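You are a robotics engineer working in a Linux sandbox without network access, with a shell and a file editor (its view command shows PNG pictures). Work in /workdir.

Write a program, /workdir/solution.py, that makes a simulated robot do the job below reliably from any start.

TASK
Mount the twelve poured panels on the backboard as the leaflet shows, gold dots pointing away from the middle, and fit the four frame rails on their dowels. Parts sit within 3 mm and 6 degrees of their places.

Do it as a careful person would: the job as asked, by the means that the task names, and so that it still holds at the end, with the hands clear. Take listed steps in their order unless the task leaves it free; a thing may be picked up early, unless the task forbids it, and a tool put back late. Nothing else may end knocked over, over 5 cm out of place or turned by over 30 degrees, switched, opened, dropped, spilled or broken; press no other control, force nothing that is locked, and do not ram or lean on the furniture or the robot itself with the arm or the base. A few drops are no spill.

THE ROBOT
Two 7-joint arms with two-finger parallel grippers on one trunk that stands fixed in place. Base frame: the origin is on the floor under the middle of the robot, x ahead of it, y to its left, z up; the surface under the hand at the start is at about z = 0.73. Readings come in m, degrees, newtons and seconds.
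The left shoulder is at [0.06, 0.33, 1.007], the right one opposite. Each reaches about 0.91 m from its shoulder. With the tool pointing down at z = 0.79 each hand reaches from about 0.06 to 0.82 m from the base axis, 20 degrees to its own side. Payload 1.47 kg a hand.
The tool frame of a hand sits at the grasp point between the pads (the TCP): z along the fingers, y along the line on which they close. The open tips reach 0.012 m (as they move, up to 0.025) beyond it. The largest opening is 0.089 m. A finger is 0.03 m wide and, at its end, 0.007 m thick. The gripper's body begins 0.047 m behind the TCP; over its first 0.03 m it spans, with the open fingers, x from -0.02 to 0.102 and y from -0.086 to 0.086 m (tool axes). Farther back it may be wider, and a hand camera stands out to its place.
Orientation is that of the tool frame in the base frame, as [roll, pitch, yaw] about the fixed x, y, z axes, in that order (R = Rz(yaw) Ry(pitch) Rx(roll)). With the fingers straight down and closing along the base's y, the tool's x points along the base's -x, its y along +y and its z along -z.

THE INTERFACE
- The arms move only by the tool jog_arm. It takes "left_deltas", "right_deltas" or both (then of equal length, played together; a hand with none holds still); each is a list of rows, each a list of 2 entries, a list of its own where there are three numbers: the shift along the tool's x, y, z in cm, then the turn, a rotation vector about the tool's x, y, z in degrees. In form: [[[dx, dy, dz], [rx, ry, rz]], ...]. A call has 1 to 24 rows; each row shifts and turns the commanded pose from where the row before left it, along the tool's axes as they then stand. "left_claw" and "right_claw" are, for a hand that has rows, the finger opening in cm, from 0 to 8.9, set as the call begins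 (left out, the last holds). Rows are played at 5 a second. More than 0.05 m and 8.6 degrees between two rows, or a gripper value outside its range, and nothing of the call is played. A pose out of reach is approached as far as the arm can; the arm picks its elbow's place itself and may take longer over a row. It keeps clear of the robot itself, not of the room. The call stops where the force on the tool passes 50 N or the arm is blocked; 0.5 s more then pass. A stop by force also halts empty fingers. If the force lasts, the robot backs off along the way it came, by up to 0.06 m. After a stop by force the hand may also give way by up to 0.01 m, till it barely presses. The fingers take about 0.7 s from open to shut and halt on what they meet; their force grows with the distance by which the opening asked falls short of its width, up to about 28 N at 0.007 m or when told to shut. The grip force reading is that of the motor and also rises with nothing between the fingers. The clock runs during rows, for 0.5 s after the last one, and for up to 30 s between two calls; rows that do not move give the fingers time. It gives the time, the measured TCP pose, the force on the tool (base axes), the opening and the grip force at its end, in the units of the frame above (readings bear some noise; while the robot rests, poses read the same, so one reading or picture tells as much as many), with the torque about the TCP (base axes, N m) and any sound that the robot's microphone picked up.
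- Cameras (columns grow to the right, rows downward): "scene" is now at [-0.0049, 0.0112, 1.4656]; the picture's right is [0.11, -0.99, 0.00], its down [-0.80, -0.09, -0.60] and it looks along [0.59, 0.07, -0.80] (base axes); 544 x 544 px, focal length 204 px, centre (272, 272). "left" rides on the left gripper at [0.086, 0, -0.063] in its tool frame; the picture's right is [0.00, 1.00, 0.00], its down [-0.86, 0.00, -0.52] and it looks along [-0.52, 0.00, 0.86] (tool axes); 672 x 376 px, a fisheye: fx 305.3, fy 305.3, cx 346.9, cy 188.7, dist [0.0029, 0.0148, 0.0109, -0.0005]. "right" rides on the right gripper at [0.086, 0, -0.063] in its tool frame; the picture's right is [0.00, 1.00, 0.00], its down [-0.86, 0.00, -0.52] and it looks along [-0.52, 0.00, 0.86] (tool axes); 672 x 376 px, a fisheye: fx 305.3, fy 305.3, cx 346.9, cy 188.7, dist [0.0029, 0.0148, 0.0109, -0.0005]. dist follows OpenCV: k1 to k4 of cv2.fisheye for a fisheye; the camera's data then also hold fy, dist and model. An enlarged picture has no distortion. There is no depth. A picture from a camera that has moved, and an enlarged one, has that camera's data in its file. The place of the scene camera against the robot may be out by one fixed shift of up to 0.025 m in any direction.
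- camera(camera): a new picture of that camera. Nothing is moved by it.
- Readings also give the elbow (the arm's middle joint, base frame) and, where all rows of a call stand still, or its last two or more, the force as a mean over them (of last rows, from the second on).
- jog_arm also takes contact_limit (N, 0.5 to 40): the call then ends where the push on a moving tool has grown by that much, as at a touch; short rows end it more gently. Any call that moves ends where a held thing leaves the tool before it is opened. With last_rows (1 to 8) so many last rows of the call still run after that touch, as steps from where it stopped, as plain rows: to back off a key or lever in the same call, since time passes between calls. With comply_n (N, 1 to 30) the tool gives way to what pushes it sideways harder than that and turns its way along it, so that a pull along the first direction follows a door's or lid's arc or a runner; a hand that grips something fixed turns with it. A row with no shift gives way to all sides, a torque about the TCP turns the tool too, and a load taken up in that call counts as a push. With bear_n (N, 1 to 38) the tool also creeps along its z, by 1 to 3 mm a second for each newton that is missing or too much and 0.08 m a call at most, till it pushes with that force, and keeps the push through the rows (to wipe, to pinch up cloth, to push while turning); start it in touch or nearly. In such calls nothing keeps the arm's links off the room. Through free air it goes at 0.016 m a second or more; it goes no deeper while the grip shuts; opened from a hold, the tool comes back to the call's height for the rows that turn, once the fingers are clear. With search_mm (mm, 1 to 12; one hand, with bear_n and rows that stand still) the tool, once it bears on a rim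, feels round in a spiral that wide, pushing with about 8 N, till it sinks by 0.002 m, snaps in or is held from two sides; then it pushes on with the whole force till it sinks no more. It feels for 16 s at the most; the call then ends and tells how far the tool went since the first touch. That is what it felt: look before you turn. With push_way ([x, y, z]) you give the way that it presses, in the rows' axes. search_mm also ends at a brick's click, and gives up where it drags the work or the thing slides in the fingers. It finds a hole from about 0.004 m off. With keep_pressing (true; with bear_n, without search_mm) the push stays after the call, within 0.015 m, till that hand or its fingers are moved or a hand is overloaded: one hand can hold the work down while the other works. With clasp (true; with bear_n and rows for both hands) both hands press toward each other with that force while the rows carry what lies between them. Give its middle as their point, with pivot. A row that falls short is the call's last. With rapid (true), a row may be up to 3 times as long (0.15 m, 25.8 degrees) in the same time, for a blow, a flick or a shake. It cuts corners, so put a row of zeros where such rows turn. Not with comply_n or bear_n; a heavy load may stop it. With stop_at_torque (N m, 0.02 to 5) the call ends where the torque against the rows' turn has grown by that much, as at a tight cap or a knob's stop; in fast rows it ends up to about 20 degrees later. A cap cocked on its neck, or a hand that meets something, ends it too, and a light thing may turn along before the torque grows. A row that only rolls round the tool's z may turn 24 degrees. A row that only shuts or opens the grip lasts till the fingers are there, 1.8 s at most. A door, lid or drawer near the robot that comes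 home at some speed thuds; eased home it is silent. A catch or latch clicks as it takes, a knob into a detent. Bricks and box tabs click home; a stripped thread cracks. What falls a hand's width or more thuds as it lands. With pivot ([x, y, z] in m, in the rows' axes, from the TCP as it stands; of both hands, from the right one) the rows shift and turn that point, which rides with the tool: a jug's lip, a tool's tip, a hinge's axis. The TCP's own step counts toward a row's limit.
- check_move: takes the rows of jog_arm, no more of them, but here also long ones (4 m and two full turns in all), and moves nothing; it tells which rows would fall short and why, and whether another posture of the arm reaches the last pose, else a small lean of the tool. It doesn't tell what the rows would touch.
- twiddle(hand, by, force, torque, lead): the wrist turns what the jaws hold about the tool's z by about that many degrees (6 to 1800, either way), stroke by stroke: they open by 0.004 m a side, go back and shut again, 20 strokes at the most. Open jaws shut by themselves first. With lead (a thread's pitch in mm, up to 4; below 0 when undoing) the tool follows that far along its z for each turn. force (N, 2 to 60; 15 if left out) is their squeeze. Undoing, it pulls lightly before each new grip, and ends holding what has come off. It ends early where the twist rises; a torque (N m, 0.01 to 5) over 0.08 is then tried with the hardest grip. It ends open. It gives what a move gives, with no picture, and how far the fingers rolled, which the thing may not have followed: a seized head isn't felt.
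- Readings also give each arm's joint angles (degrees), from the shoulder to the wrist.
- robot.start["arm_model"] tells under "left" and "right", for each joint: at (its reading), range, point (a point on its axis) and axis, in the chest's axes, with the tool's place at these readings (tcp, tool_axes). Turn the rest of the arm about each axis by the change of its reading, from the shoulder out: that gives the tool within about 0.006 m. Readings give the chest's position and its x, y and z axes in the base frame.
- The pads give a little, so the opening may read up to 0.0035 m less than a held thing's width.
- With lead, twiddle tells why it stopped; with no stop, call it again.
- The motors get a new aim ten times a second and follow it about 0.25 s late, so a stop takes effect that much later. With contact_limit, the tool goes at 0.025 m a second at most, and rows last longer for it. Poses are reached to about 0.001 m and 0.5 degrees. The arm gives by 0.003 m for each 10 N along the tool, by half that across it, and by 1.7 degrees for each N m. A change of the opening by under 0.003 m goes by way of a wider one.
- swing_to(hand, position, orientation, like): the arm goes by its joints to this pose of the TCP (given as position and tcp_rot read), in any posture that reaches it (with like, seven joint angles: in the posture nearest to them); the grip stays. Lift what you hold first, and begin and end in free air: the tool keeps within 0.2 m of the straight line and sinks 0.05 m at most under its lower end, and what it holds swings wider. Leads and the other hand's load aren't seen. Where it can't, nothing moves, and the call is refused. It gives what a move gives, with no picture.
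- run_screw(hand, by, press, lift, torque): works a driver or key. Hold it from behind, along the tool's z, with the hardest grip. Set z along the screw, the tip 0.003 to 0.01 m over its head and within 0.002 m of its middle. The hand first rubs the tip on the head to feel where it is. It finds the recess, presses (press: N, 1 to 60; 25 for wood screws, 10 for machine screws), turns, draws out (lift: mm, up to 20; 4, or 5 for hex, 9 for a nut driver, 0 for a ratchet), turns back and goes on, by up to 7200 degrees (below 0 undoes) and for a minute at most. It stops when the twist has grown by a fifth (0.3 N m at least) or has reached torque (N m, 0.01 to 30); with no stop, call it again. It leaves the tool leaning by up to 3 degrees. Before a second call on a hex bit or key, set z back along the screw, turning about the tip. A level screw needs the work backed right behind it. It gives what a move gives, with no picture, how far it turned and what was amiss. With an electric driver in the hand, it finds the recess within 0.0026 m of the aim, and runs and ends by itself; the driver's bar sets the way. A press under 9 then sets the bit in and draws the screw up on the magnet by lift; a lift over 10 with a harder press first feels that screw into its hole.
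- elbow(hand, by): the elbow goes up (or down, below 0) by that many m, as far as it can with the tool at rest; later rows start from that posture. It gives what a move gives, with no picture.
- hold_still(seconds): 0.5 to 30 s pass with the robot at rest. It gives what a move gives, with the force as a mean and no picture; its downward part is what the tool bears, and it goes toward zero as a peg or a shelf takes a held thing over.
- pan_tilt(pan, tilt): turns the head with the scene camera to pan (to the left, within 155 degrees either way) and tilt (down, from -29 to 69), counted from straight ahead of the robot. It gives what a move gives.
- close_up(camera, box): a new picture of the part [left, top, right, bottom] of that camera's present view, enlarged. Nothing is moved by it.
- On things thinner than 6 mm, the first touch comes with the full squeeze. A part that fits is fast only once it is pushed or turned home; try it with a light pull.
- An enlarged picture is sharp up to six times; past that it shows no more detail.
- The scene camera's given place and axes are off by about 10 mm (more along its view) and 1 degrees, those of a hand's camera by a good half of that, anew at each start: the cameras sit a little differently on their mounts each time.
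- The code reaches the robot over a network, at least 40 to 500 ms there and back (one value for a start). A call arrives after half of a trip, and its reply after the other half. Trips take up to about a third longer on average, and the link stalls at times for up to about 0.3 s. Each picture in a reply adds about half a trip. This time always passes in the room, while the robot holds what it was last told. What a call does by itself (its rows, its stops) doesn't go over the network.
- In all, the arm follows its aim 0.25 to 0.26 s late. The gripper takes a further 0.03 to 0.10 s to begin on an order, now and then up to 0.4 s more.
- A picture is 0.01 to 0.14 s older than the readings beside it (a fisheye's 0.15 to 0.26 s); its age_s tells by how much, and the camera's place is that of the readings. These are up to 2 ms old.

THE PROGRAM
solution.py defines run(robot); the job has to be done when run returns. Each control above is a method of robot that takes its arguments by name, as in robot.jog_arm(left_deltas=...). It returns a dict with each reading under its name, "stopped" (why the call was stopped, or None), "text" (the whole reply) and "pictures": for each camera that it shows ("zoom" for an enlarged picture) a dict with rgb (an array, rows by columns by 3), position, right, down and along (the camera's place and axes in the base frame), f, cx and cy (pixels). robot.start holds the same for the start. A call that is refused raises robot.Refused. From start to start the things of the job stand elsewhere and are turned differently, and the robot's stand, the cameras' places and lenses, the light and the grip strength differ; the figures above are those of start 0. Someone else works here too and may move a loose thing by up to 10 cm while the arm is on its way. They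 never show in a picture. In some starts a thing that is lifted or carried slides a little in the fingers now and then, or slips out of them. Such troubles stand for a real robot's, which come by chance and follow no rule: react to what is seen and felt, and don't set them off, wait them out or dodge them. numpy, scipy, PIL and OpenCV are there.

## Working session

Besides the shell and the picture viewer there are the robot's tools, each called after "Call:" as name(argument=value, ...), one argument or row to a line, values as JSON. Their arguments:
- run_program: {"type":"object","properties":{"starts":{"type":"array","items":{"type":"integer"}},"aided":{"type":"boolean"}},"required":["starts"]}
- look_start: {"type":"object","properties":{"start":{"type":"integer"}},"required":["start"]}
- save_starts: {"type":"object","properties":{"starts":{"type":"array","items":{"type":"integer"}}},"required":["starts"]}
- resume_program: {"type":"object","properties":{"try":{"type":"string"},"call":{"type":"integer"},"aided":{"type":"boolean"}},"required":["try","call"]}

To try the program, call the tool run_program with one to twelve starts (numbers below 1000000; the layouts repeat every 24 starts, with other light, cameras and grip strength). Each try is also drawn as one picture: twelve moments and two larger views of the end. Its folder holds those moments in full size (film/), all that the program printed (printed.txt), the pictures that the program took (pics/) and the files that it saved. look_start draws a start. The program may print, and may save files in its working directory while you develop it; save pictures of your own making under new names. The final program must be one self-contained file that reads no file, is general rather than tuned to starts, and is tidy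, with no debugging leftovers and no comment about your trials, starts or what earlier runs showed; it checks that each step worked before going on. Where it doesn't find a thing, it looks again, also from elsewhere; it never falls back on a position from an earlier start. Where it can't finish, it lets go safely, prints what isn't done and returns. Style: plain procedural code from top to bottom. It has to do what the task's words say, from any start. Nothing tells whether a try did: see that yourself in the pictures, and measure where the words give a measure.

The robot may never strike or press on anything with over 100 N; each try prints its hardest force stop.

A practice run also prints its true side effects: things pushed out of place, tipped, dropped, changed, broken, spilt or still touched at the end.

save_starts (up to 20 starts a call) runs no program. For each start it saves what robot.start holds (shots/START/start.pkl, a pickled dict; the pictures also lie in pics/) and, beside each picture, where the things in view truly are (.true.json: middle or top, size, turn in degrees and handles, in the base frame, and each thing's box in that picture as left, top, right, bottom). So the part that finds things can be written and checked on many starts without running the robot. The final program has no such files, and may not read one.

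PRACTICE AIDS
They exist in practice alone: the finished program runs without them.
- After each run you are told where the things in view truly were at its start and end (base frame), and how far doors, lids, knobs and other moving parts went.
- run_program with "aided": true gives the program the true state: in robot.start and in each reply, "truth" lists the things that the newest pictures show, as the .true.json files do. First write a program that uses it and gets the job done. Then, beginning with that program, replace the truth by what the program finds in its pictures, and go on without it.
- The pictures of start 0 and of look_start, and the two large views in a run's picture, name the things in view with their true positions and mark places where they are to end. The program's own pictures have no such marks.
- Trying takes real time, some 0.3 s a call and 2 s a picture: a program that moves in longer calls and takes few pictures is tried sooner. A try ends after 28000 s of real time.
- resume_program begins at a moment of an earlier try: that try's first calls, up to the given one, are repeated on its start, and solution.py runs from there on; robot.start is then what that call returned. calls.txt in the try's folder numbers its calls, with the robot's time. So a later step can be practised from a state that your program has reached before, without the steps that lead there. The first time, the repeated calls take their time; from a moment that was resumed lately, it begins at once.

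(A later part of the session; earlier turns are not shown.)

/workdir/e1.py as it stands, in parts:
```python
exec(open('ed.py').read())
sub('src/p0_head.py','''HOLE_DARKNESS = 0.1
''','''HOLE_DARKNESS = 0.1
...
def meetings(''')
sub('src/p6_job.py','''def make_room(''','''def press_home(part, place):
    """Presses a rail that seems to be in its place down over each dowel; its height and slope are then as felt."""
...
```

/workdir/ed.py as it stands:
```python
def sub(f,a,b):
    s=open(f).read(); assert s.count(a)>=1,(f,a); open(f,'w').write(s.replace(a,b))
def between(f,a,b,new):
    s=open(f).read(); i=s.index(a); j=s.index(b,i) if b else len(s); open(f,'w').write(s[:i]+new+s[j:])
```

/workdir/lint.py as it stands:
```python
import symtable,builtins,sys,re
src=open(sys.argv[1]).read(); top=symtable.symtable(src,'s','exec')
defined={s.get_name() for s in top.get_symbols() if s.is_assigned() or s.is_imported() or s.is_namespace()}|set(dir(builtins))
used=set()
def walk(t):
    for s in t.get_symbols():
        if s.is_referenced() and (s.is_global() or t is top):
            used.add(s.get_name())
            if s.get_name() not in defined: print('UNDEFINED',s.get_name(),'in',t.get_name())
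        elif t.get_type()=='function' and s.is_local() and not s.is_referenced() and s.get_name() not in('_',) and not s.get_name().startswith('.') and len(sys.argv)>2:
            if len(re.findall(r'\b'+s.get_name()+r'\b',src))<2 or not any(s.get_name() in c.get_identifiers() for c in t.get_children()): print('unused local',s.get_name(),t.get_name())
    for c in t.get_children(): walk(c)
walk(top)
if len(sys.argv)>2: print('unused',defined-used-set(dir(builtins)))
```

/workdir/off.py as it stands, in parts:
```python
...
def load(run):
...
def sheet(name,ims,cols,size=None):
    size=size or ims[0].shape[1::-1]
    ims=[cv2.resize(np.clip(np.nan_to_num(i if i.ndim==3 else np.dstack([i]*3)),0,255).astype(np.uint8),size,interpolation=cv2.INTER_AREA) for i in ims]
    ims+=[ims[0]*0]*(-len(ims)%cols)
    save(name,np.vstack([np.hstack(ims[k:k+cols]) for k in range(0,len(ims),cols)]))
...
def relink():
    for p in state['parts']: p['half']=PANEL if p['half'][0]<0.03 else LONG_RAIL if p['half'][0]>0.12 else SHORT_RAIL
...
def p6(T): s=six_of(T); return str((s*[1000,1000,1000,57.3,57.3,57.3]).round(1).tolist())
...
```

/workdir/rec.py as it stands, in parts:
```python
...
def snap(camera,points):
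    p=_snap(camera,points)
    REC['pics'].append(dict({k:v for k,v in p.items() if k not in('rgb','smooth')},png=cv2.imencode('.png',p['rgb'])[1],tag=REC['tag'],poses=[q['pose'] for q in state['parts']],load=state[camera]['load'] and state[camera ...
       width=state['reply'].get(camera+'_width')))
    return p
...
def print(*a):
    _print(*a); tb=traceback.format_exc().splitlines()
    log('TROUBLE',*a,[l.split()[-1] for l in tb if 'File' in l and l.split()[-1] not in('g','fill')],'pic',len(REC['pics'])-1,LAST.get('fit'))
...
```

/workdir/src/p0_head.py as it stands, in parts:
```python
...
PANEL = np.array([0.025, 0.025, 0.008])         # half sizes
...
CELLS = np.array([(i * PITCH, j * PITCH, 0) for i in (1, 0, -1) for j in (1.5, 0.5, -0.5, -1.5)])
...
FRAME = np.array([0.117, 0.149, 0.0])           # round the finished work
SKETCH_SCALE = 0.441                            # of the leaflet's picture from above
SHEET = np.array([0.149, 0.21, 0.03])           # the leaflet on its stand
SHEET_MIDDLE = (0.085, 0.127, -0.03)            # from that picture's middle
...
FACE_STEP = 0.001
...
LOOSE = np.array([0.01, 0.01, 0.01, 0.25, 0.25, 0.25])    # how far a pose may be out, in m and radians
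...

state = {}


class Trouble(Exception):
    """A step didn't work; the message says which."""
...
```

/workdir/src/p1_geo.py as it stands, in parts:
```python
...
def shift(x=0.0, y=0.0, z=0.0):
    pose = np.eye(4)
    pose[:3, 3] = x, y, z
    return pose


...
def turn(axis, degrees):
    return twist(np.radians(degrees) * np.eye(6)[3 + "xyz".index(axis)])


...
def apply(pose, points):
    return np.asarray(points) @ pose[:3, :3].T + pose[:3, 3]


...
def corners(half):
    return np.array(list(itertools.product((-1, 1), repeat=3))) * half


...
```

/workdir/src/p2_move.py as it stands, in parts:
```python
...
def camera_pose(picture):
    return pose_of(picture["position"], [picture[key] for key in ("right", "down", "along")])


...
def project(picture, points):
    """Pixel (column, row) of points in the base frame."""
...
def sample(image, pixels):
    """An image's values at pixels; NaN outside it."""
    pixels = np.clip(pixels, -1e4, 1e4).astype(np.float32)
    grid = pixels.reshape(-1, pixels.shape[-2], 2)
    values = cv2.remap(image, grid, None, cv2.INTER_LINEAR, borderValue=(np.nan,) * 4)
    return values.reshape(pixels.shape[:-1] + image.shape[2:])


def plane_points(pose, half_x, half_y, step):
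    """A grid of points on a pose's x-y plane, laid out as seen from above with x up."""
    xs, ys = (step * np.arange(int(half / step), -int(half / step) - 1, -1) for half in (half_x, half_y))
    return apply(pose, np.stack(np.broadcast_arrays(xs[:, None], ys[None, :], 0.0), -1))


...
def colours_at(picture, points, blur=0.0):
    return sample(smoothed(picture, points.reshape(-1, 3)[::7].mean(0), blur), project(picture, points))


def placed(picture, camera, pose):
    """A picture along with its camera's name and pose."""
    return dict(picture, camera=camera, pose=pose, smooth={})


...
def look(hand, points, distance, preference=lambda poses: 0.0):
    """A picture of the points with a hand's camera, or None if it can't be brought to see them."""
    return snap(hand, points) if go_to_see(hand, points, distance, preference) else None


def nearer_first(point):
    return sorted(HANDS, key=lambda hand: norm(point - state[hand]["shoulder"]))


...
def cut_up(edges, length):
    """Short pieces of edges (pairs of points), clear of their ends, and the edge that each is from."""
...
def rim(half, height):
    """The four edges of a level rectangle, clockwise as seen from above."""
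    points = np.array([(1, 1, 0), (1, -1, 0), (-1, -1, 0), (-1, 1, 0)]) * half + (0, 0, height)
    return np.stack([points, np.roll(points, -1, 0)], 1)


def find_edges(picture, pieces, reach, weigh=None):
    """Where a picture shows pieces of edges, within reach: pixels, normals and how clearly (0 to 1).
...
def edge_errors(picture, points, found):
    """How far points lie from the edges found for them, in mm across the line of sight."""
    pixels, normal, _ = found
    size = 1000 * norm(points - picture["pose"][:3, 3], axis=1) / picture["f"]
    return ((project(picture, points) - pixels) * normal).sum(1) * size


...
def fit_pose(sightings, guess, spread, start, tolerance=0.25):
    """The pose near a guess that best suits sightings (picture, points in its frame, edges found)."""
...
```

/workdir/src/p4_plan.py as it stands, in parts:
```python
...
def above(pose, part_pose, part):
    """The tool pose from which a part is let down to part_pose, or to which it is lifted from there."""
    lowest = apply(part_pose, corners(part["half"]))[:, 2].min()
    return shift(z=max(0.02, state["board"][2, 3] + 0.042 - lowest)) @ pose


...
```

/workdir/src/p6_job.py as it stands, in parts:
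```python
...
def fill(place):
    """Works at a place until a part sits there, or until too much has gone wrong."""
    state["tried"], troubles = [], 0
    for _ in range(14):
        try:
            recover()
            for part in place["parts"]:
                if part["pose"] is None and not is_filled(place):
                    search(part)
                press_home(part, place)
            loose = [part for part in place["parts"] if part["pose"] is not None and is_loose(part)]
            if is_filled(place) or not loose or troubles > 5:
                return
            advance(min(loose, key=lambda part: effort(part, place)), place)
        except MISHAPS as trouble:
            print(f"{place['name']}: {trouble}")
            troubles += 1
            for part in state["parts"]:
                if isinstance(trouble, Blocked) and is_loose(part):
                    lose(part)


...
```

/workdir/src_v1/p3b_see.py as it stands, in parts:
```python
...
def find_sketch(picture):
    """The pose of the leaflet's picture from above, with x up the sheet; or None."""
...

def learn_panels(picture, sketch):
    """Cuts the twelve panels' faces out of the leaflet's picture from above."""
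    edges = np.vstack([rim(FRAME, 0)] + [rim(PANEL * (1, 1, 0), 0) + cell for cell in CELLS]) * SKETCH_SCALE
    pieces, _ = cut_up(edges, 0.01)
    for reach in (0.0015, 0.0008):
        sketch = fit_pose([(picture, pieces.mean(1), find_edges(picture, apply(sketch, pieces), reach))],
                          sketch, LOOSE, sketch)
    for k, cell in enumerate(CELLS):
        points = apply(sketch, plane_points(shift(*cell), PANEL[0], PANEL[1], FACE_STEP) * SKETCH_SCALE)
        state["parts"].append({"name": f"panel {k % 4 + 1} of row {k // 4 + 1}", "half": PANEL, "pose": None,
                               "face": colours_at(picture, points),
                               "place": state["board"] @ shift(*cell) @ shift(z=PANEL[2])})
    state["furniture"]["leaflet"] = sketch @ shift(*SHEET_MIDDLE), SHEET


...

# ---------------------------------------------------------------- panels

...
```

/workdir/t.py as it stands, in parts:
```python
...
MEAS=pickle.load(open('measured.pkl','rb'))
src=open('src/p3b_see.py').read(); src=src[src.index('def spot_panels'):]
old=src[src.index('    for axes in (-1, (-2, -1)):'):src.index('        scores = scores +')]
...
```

```bash
cd /workdir; export OMP_NUM_THREADS=1 OPENBLAS_NUM_THREADS=1; head -3 runs/022_start149/log.txt | cut -c1-100; cat > t7.py <<'E'
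exec(open('off.py').read())
R=load('022_start149'); relink()
P=[p for p in R['pics'] if p['tag']=='leaflet']; print(len(P))
def draw(p,sk,im=None,col=(0,255,0)):
    im=p['rgb'].copy() if im is None else im
    for e in [rim(FRAME,0)]+[rim(PANEL*(1,1,0),0)+c for c in CELLS]:
        cv2.polylines(im,[project(p,apply(sk,e[:,0]*SKETCH_SCALE)).round().astype(np.int32)],True,col,1)
    return im
sk=find_sketch(P[-2]); print(p6(inv(state['board'])@sk@shift(*SHEET_MIDDLE)))
fin=state['furniture']['leaflet'][0]@inv(shift(*SHEET_MIDDLE))
sheet('a',[draw(P[-2],sk),draw(P[-1],fin)],2)
E
python t7.py
```

```text
    82 board [645.1, -0.3, 751.4, 0.0, 0.0, -0.0]
    90 leaflet [298.1, -59.8, 80.5, 5.0, -56.2, 9.4]
    96 TROUBLE Not done: panel 1 of row 1, panel 2 of row 1, panel 3 of row 1, panel 4 of row 1, pan
2
[301.3, -60.2, 72.6, 3.2, -56.1, 9.7]
```

View /workdir/v/a.png

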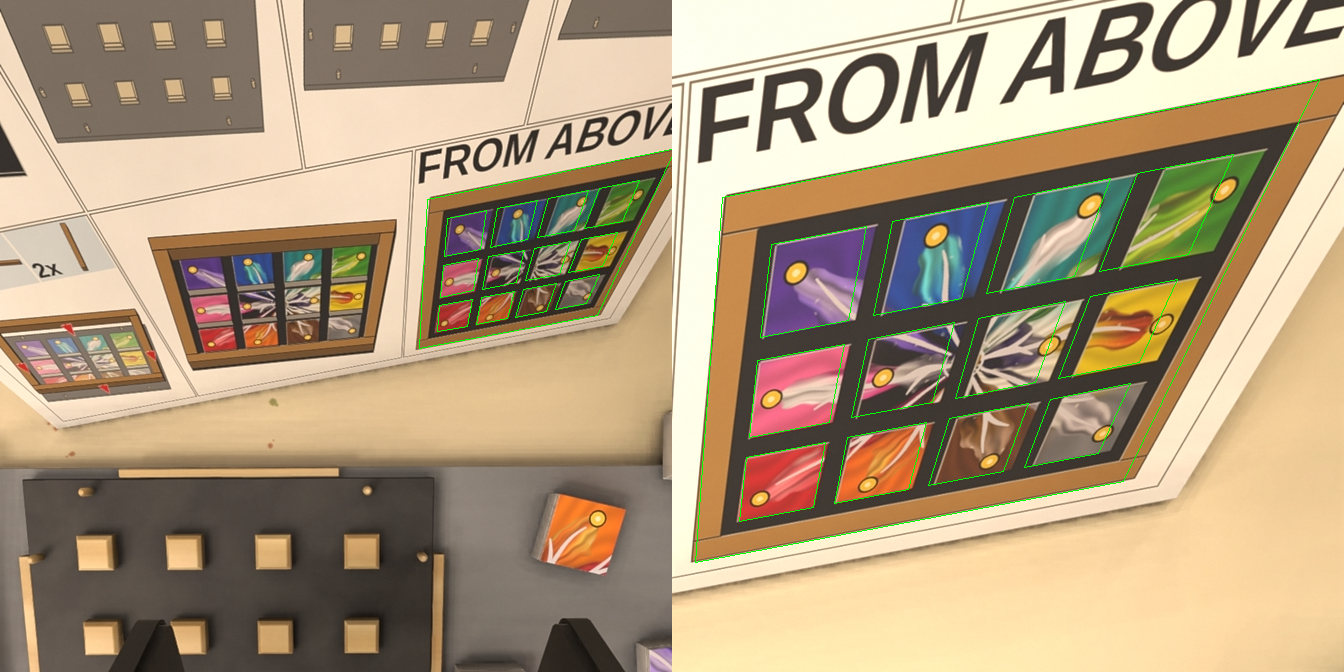

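```bash
cd /workdir; export OMP_NUM_THREADS=1 OPENBLAS_NUM_THREADS=1; cat > e4.py <<'E'
exec(open('ed.py').read())
between('src/p3b_see.py','def learn_panels(','''# ---------------------------------------------------------------- panels''','''def fit_sketch(picture):
    """The exact pose of the leaflet's picture from above, if all of its edges bear that out; else None."""
    sketch = find_sketch(picture)
    if sketch is None:
        return None
    edges = np.vstack([rim(FRAME, 0)] + [rim(PANEL * (1, 1, 0), 0) + cell for cell in CELLS]) * SKETCH_SCALE
    pieces, sources = cut_up(edges, 0.01)
    for reach in (0.0015, 0.0008):
        found = find_edges(picture, apply(sketch, pieces), reach)
        sketch = fit_pose([(picture, pieces.mean(1), found)], sketch, LOOSE, sketch)
    held = found[2] * (np.abs(edge_errors(picture, apply(sketch, pieces.mean(1)), found)) < 0.25)
    outlines = np.bincount(sources // 4, held) / np.bincount(sources // 4)
    state["dbg"] = outlines
    return sketch if outlines.mean() > 0.8 and outlines.min() > 0.45 else None


def learn_panels(picture, sketch):
    """Cuts the twelve panels' faces out of the leaflet's picture from above."""
    for k, cell in enumerate(CELLS):
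        points = apply(sketch, plane_points(shift(*cell), PANEL[0], PANEL[1], FACE_STEP) * SKETCH_SCALE)
        state["parts"].append({"name": f"panel {k % 4 + 1} of row {k // 4 + 1}", "half": PANEL, "pose": None,
                               "face": colours_at(picture, points)})
    state["furniture"]["leaflet"] = sketch @ shift(*SHEET_MIDDLE), SHEET


def read_leaflet():
    """Finds the leaflet behind the board and learns from it which panel goes where, and which way round."""
    for side, distance in ((-0.08, 0.3), (-0.16, 0.33), (0.05, 0.33), (-0.05, 0.42), (0.18, 0.35)):
        area = state["board"] @ shift(0.19, side, 0.03) @ turn("y", -60)
        for hand in nearer_first(area[:3, 3]):
            picture = look(hand, apply(area, corners(np.array([0.075, 0.5 * distance, 0.02]))), distance,
                           lambda poses: 4 * (poses[:, 0, 3] - area[0, 3] + 0.2))
            sketch = find_sketch(picture) if picture else None
            if sketch is not None:
                picture = snap(hand, apply(sketch, corners(FRAME * SKETCH_SCALE * 1.25)))
                sketch = fit_sketch(picture)
            if sketch is not None:
                learn_panels(picture, sketch)
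                return
    raise Trouble("the leaflet's picture from above isn't to be seen")


''')
E
python e4.py; cat > t8.py <<'E'
exec(open('off.py').read())
import os
for f in sorted(glob.glob('runs/*/rec.pkl')):
    run=f.split('/')[1]
    try: R=load(run)
    except Exception as e: print(run,'load',repr(e)[:50]); continue
    P=[p for p in R['pics'] if p['tag']=='leaflet' and p['camera']!='scene']
    out=[]
    for p in P:
        state['dbg']=None; sk=fit_sketch(p); d=state['dbg']
        out.append('none' if d is None else f"{d.mean():.2f}/{d.min():.2f}"+('' if sk is None else f" z{1000*(inv(state['board'])@sk@shift(*SHEET_MIDDLE))[2,3]:.1f}"))
    print(run,out)
E
python t8.py
```

```text
007_start32 []
008_start32 ['0.91/0.38', '0.93/0.62 z94.9']
009_start30 []
009_start41 []
009_start44 ['0.87/0.38', '0.98/0.83 z99.3']
009_start46 ['0.90/0.50 z98.5', '0.98/0.85 z98.5']
011_start28 ['0.71/0.38', '0.98/0.88 z98.6']
011_start30 ['0.92/0.72 z98.5', '0.98/0.83 z98.6']
011_start31 ['0.65/0.50', '0.98/0.88 z98.7']
011_start33 ['none', 'none', '0.87/0.50 z99.5', '0.96/0.65 z99.3']
011_start39 ['0.91/0.59 z98.9', '0.97/0.65 z99.1']
011_start41 ['0.70/0.38', '0.98/0.88 z100.4']
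013_start49 []
013_start52 []
013_start53 []
013_start54 []
013_start57 []
013_start60 []
013_start63 []
013_start65 []
013_start68 []
013_start70 []
020_start147 ['0.48/0.25', '0.92/0.62 z98.6']
022_start149 ['0.38/0.09', '0.97/0.63 z98.7']
```

```bash
cd /workdir; export OMP_NUM_THREADS=1 OPENBLAS_NUM_THREADS=1; cat > e5.py <<'E'
exec(open('ed.py').read())
between('src/p3b_see.py','''    outlines = np.bincount(sources // 4''','''def learn_panels''','''    return sketch if held.mean() > 0.75 else None


''')
sub('src/p3b_see.py','''    pieces, sources = cut_up(edges, 0.01)
''','''    pieces, _ = cut_up(edges, 0.01)
''')
sub('src/p3b_see.py','if all of its edges bear that out','if its edges bear that out')
sub('src/p0_head.py','''state = {}
''','''TIME_LIMIT = 4500                               # in seconds; no move with a part is begun after that

state = {}
''')
sub('src/p6_job.py','''    for _ in range(14):
        try:
''','''    for _ in range(14):
        if state["reply"]["clock"] > TIME_LIMIT:
            return
        try:
''')
E
python e5.py; cat > t8.py <<'E'
exec(open('off.py').read())
for run in ('008_start32','011_start33','020_start147','022_start149'):
    R=load(run); print(run,[fit_sketch(p) is not None for p in R['pics'] if p['tag']=='leaflet' and p['camera']!='scene'])
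E
python t8.py; for r in 161 164 166; do echo == $r; grep -B4 "TROUBLE.*finger met" runs/021_start$r/log.txt | grep -v "measure\|^--" | sed 's/: the force on the tool.* F / F /; s/, /,/g; s/  */ /g' | cut -c1-175; done; grep -B3 "TROUBLE.*isn't where" runs/021_start15[02]/log.txt | sed 's/runs.021_start//; s/, /,/g; s/  */ /g' | cut -c1-190; grep -h "height" runs/021_start1[5-7]*/log.txt | sed 's/[][(),]//g' | awk '{printf "%s/%s ", $3, $8}'; grep -h END runs/021_start1[5-7]*/log.txt | tr '\n' ';'
```

```text
008_start32 [True, True]
011_start33 [False, False, True, True]
020_start147 [False, True]
022_start149 [False, True]
== 161
 1319 PLAN short rail [626.9,272.7,754.5,-0.6,-0.0,1.5] left cost 3.6 lean -0 off [25.0,-0.0,29.0] roll 8 open 0.028 mount slant 0 3s
 1327 see 112 [-0.6,-0.6,-0.4,-1.1,-0.2,-0.0] [0.9,0.8]
 1334 jog_arm {'contact_limit': 5} stopped in row 9 (left hand) F [-0.8,0.2,0.1] z 0.7911 
 1336 TROUBLE the right rail: a finger met something on the way down ['advance','pick_up'] pic 112 None
== 164
 1299 PLAN short rail [650.4,-425.2,739.5,89.8,1.7,1.6] right cost 0.3 lean -0 off [25.0,-0.0,19.8] roll 0 open 0.042 turn over [-99.9,-49.9,110.0,90.0,0.1,0.1] 0s
 1306 see 112 [-0.1,-0.9,-0.0,-0.0,0.0,0.2] [0.9,0.9]
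 1313 jog_arm {'contact_limit': 5} stopped in row 9 (right hand) F [0.6,0.5,1.0] z 0.7616 
 1315 TROUBLE the right rail: a finger met something on the way down ['advance','pick_up'] pic 112 None
== 166
 1425 PLAN short rail [805.9,418.0,739.4,72.7,64.1,63.7] left cost 2.7 lean -0 off [-25.0,0.0,19.8] roll 8 open 0.044 turn over [-99.9,-49.9,110.0,90.0,0.1,0.1] 0s
 1432 see 119 [0.9,-0.9,0.3,-1.7,0.1,-0.3] [0.8,0.8]
 1439 jog_arm {'contact_limit': 5} stopped in row 10 (left hand) F [0.6,-0.3,1.3] z 0.7624 
 1442 TROUBLE the right rail: a finger met something on the way down ['advance','pick_up'] pic 119 None
 1576 PLAN short rail [806.0,418.3,738.5,72.9,64.2,63.6] left cost 3.8 lean -10 off [-51.7,0.0,27.0] roll 8 open 0.044 turn over [-99.9,-49.9,110.0,90.0,0.1,0.1] 0s
 1582 see 136 [0.8,-0.5,0.5,-2.3,0.0,-0.1] [1.0,0.9]
 1590 jog_arm {'contact_limit': 5} stopped in row 9 (left hand) F [0.0,-0.4,1.3] z 0.7711 
 1593 TROUBLE the right rail: a finger met something on the way down ['advance','pick_up'] pic 136 None
150/log.txt- 645 TROUBLE panel 3 of row 2: the right hand was stopped: stopped (right hand): the held thing left the tool; the commanded pose is now the measured one ['advance','seat','carry
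150/log.txt- 656 survey 1 pic 64 missing []
150/log.txt- 656 PLAN panel 3 of row 2 [705.6,-159.5,759.8,20.9,0.6,0.2] right cost 0.3 lean -0 off [-0.0,-0.0,17.6] roll 0 open 0.064 mount slant 0 0s
150/log.txt: 662 TROUBLE panel 3 of row 2: it isn't where it was ['advance','come_to','see_again'] pic 65 [0.5,0.7]
--
152/log.txt- 1350 jog_arm {'bear_n': 12} None F [-5.1,0.8,13.3] z 0.807 
152/log.txt- 1352 height [0.0] [803.8,99.6,778.7] [('left',24)]
152/log.txt- 1352 DONE the far rail ['[0.1,0.0,0.3,0.3,-0.0,179.7]']
152/log.txt: 1370 TROUBLE the left rail: it isn't where it was ['advance','measure_rail'] pic 102 [0.2,0.1,0.1,0.1,0.1,0.0]
-0.4/24 -0.2/24 -0.5/12 -0.5/1 -0.3/0 -0.6/12 -0.3/0 -0.6/0 0.6/24 0.0/24 0.4/0 0.2/12 0.2/12 0.3/0 0.2/1 0.2/0 -0.0/24 -0.4/0 -0.5/0 -0.4/0 -0.6/0 -0.4/0 -0.6/0 -0.5/0 -0.3/24 -0.0/36 -0.2/1 0.0/0 -0.1/24 -0.1/0 -0.2/0 -0.1/0 -0.8/0 -0.4/24 -0.8/0 -0.9/0 -0.9/0 -0.8/1 -0.8/0 -0.7/0 -0.4/0 -0.3/0 -0.2/0 -0.4/0 -0.3/0 -0.2/0 -0.4/0 -0.5/0 0.7/24 0.3/0 0.2/0 0.0/0 0.1/0 0.2/0 0.1/0 0.0/0 -0.9/0 -0.7/0 -0.8/0 -0.9/0 -0.9/0 -0.9/0 -0.8/0 -0.7/0 0.2/12 0.2/12 0.3/0 0.1/0 0.1/0 0.1/0 0.3/0 0.1/0 -0.2/24 -0.8/0 -0.6/0 -0.6/1 -0.6/0 -0.6/0 -0.6/0 -0.7/0 -0.7/0 -0.5/0 -0.6/0 -0.7/0 -0.5/0 -0.4/0 -0.6/0 -0.7/0   1467 END real 1700 MB 295 pics 133;  1749 END real 1873 MB 283 pics 129;  1549 END real 1745 MB 276 pics 121;  1282 END real 1548 MB 282 pics 127;  1302 END real 1524 MB 280 pics 127;  1226 END real 1464 MB 269 pics 116;  1779 END real 1998 MB 303 pics 147;  1778 END real 1924 MB 309 pics 151;  2059 END real 2113 MB 326 pics 174;  1396 END real 1605 MB 282 pics 126;  1546 END real 1720 MB 275 pics 119;
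```

```bash
cd /workdir; ls shots/22 shots/22/pics; cat > t9.py <<'E'
exec(open('off.py').read())
ims=[]
for n,c in ((22,(0.806,0.418,0.74)),(20,(0.65,-0.425,0.74))):
    st=pickle.load(open(f'shots/{n}/start.pkl','rb'))
    for cam in ('scene','left' if c[1]>0 else 'right'):
        p=placed(st['pictures'][cam],cam,camera_pose(st['pictures'][cam]))
        ims.append(sample(p['rgb'].astype(np.float32),project(p,plane_points(shift(*c),0.16,0.16,0.001))))
sheet('a',ims,4)
E
python t9.py
```

```text
shots/22:
pics
start.pkl

shots/22/pics:
000_left.json
000_left.png
000_left.true.json
000_right.json
000_right.png
000_right.true.json
000_scene.json
000_scene.png
000_scene.true.json
```

View /workdir/v/a.png

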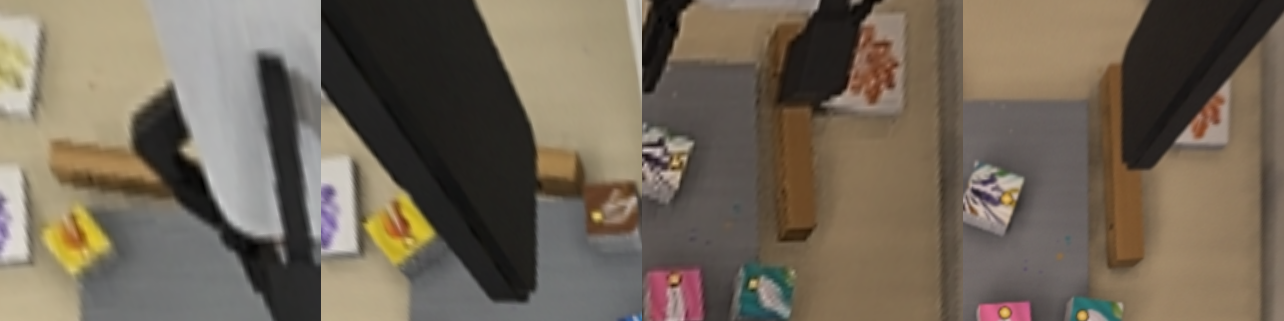

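```bash
cd /workdir; cat src/p*.py > solution.py; python lint.py solution.py x; grep -n "dbg\|open(\|pickle\|truth" solution.py; python -c "import ast;ast.parse(open('solution.py').read())"; wc solution.py; cp solution.py final_a.py; cp -r src src_v5
```

```text
unused local step box_points
unused local but part_boxes
unused local back ways_round
unused local height ways_round
unused local random ways_round
unused local size ways_round
unused local poses lambda
unused local poses lambda
unused local pose misfit
unused local wanted spot_panels
unused local grain features
unused local held fit_rail
unused local line runs_on
unused local quarter spot_rails
unused local outline find_rails
unused local spin grip_choices
unused local puts move_costs
unused local fixed move_costs
unused local mouth seats
unused local outline make_room
unused {'run'}
 1889 11037 88767 solution.py
```

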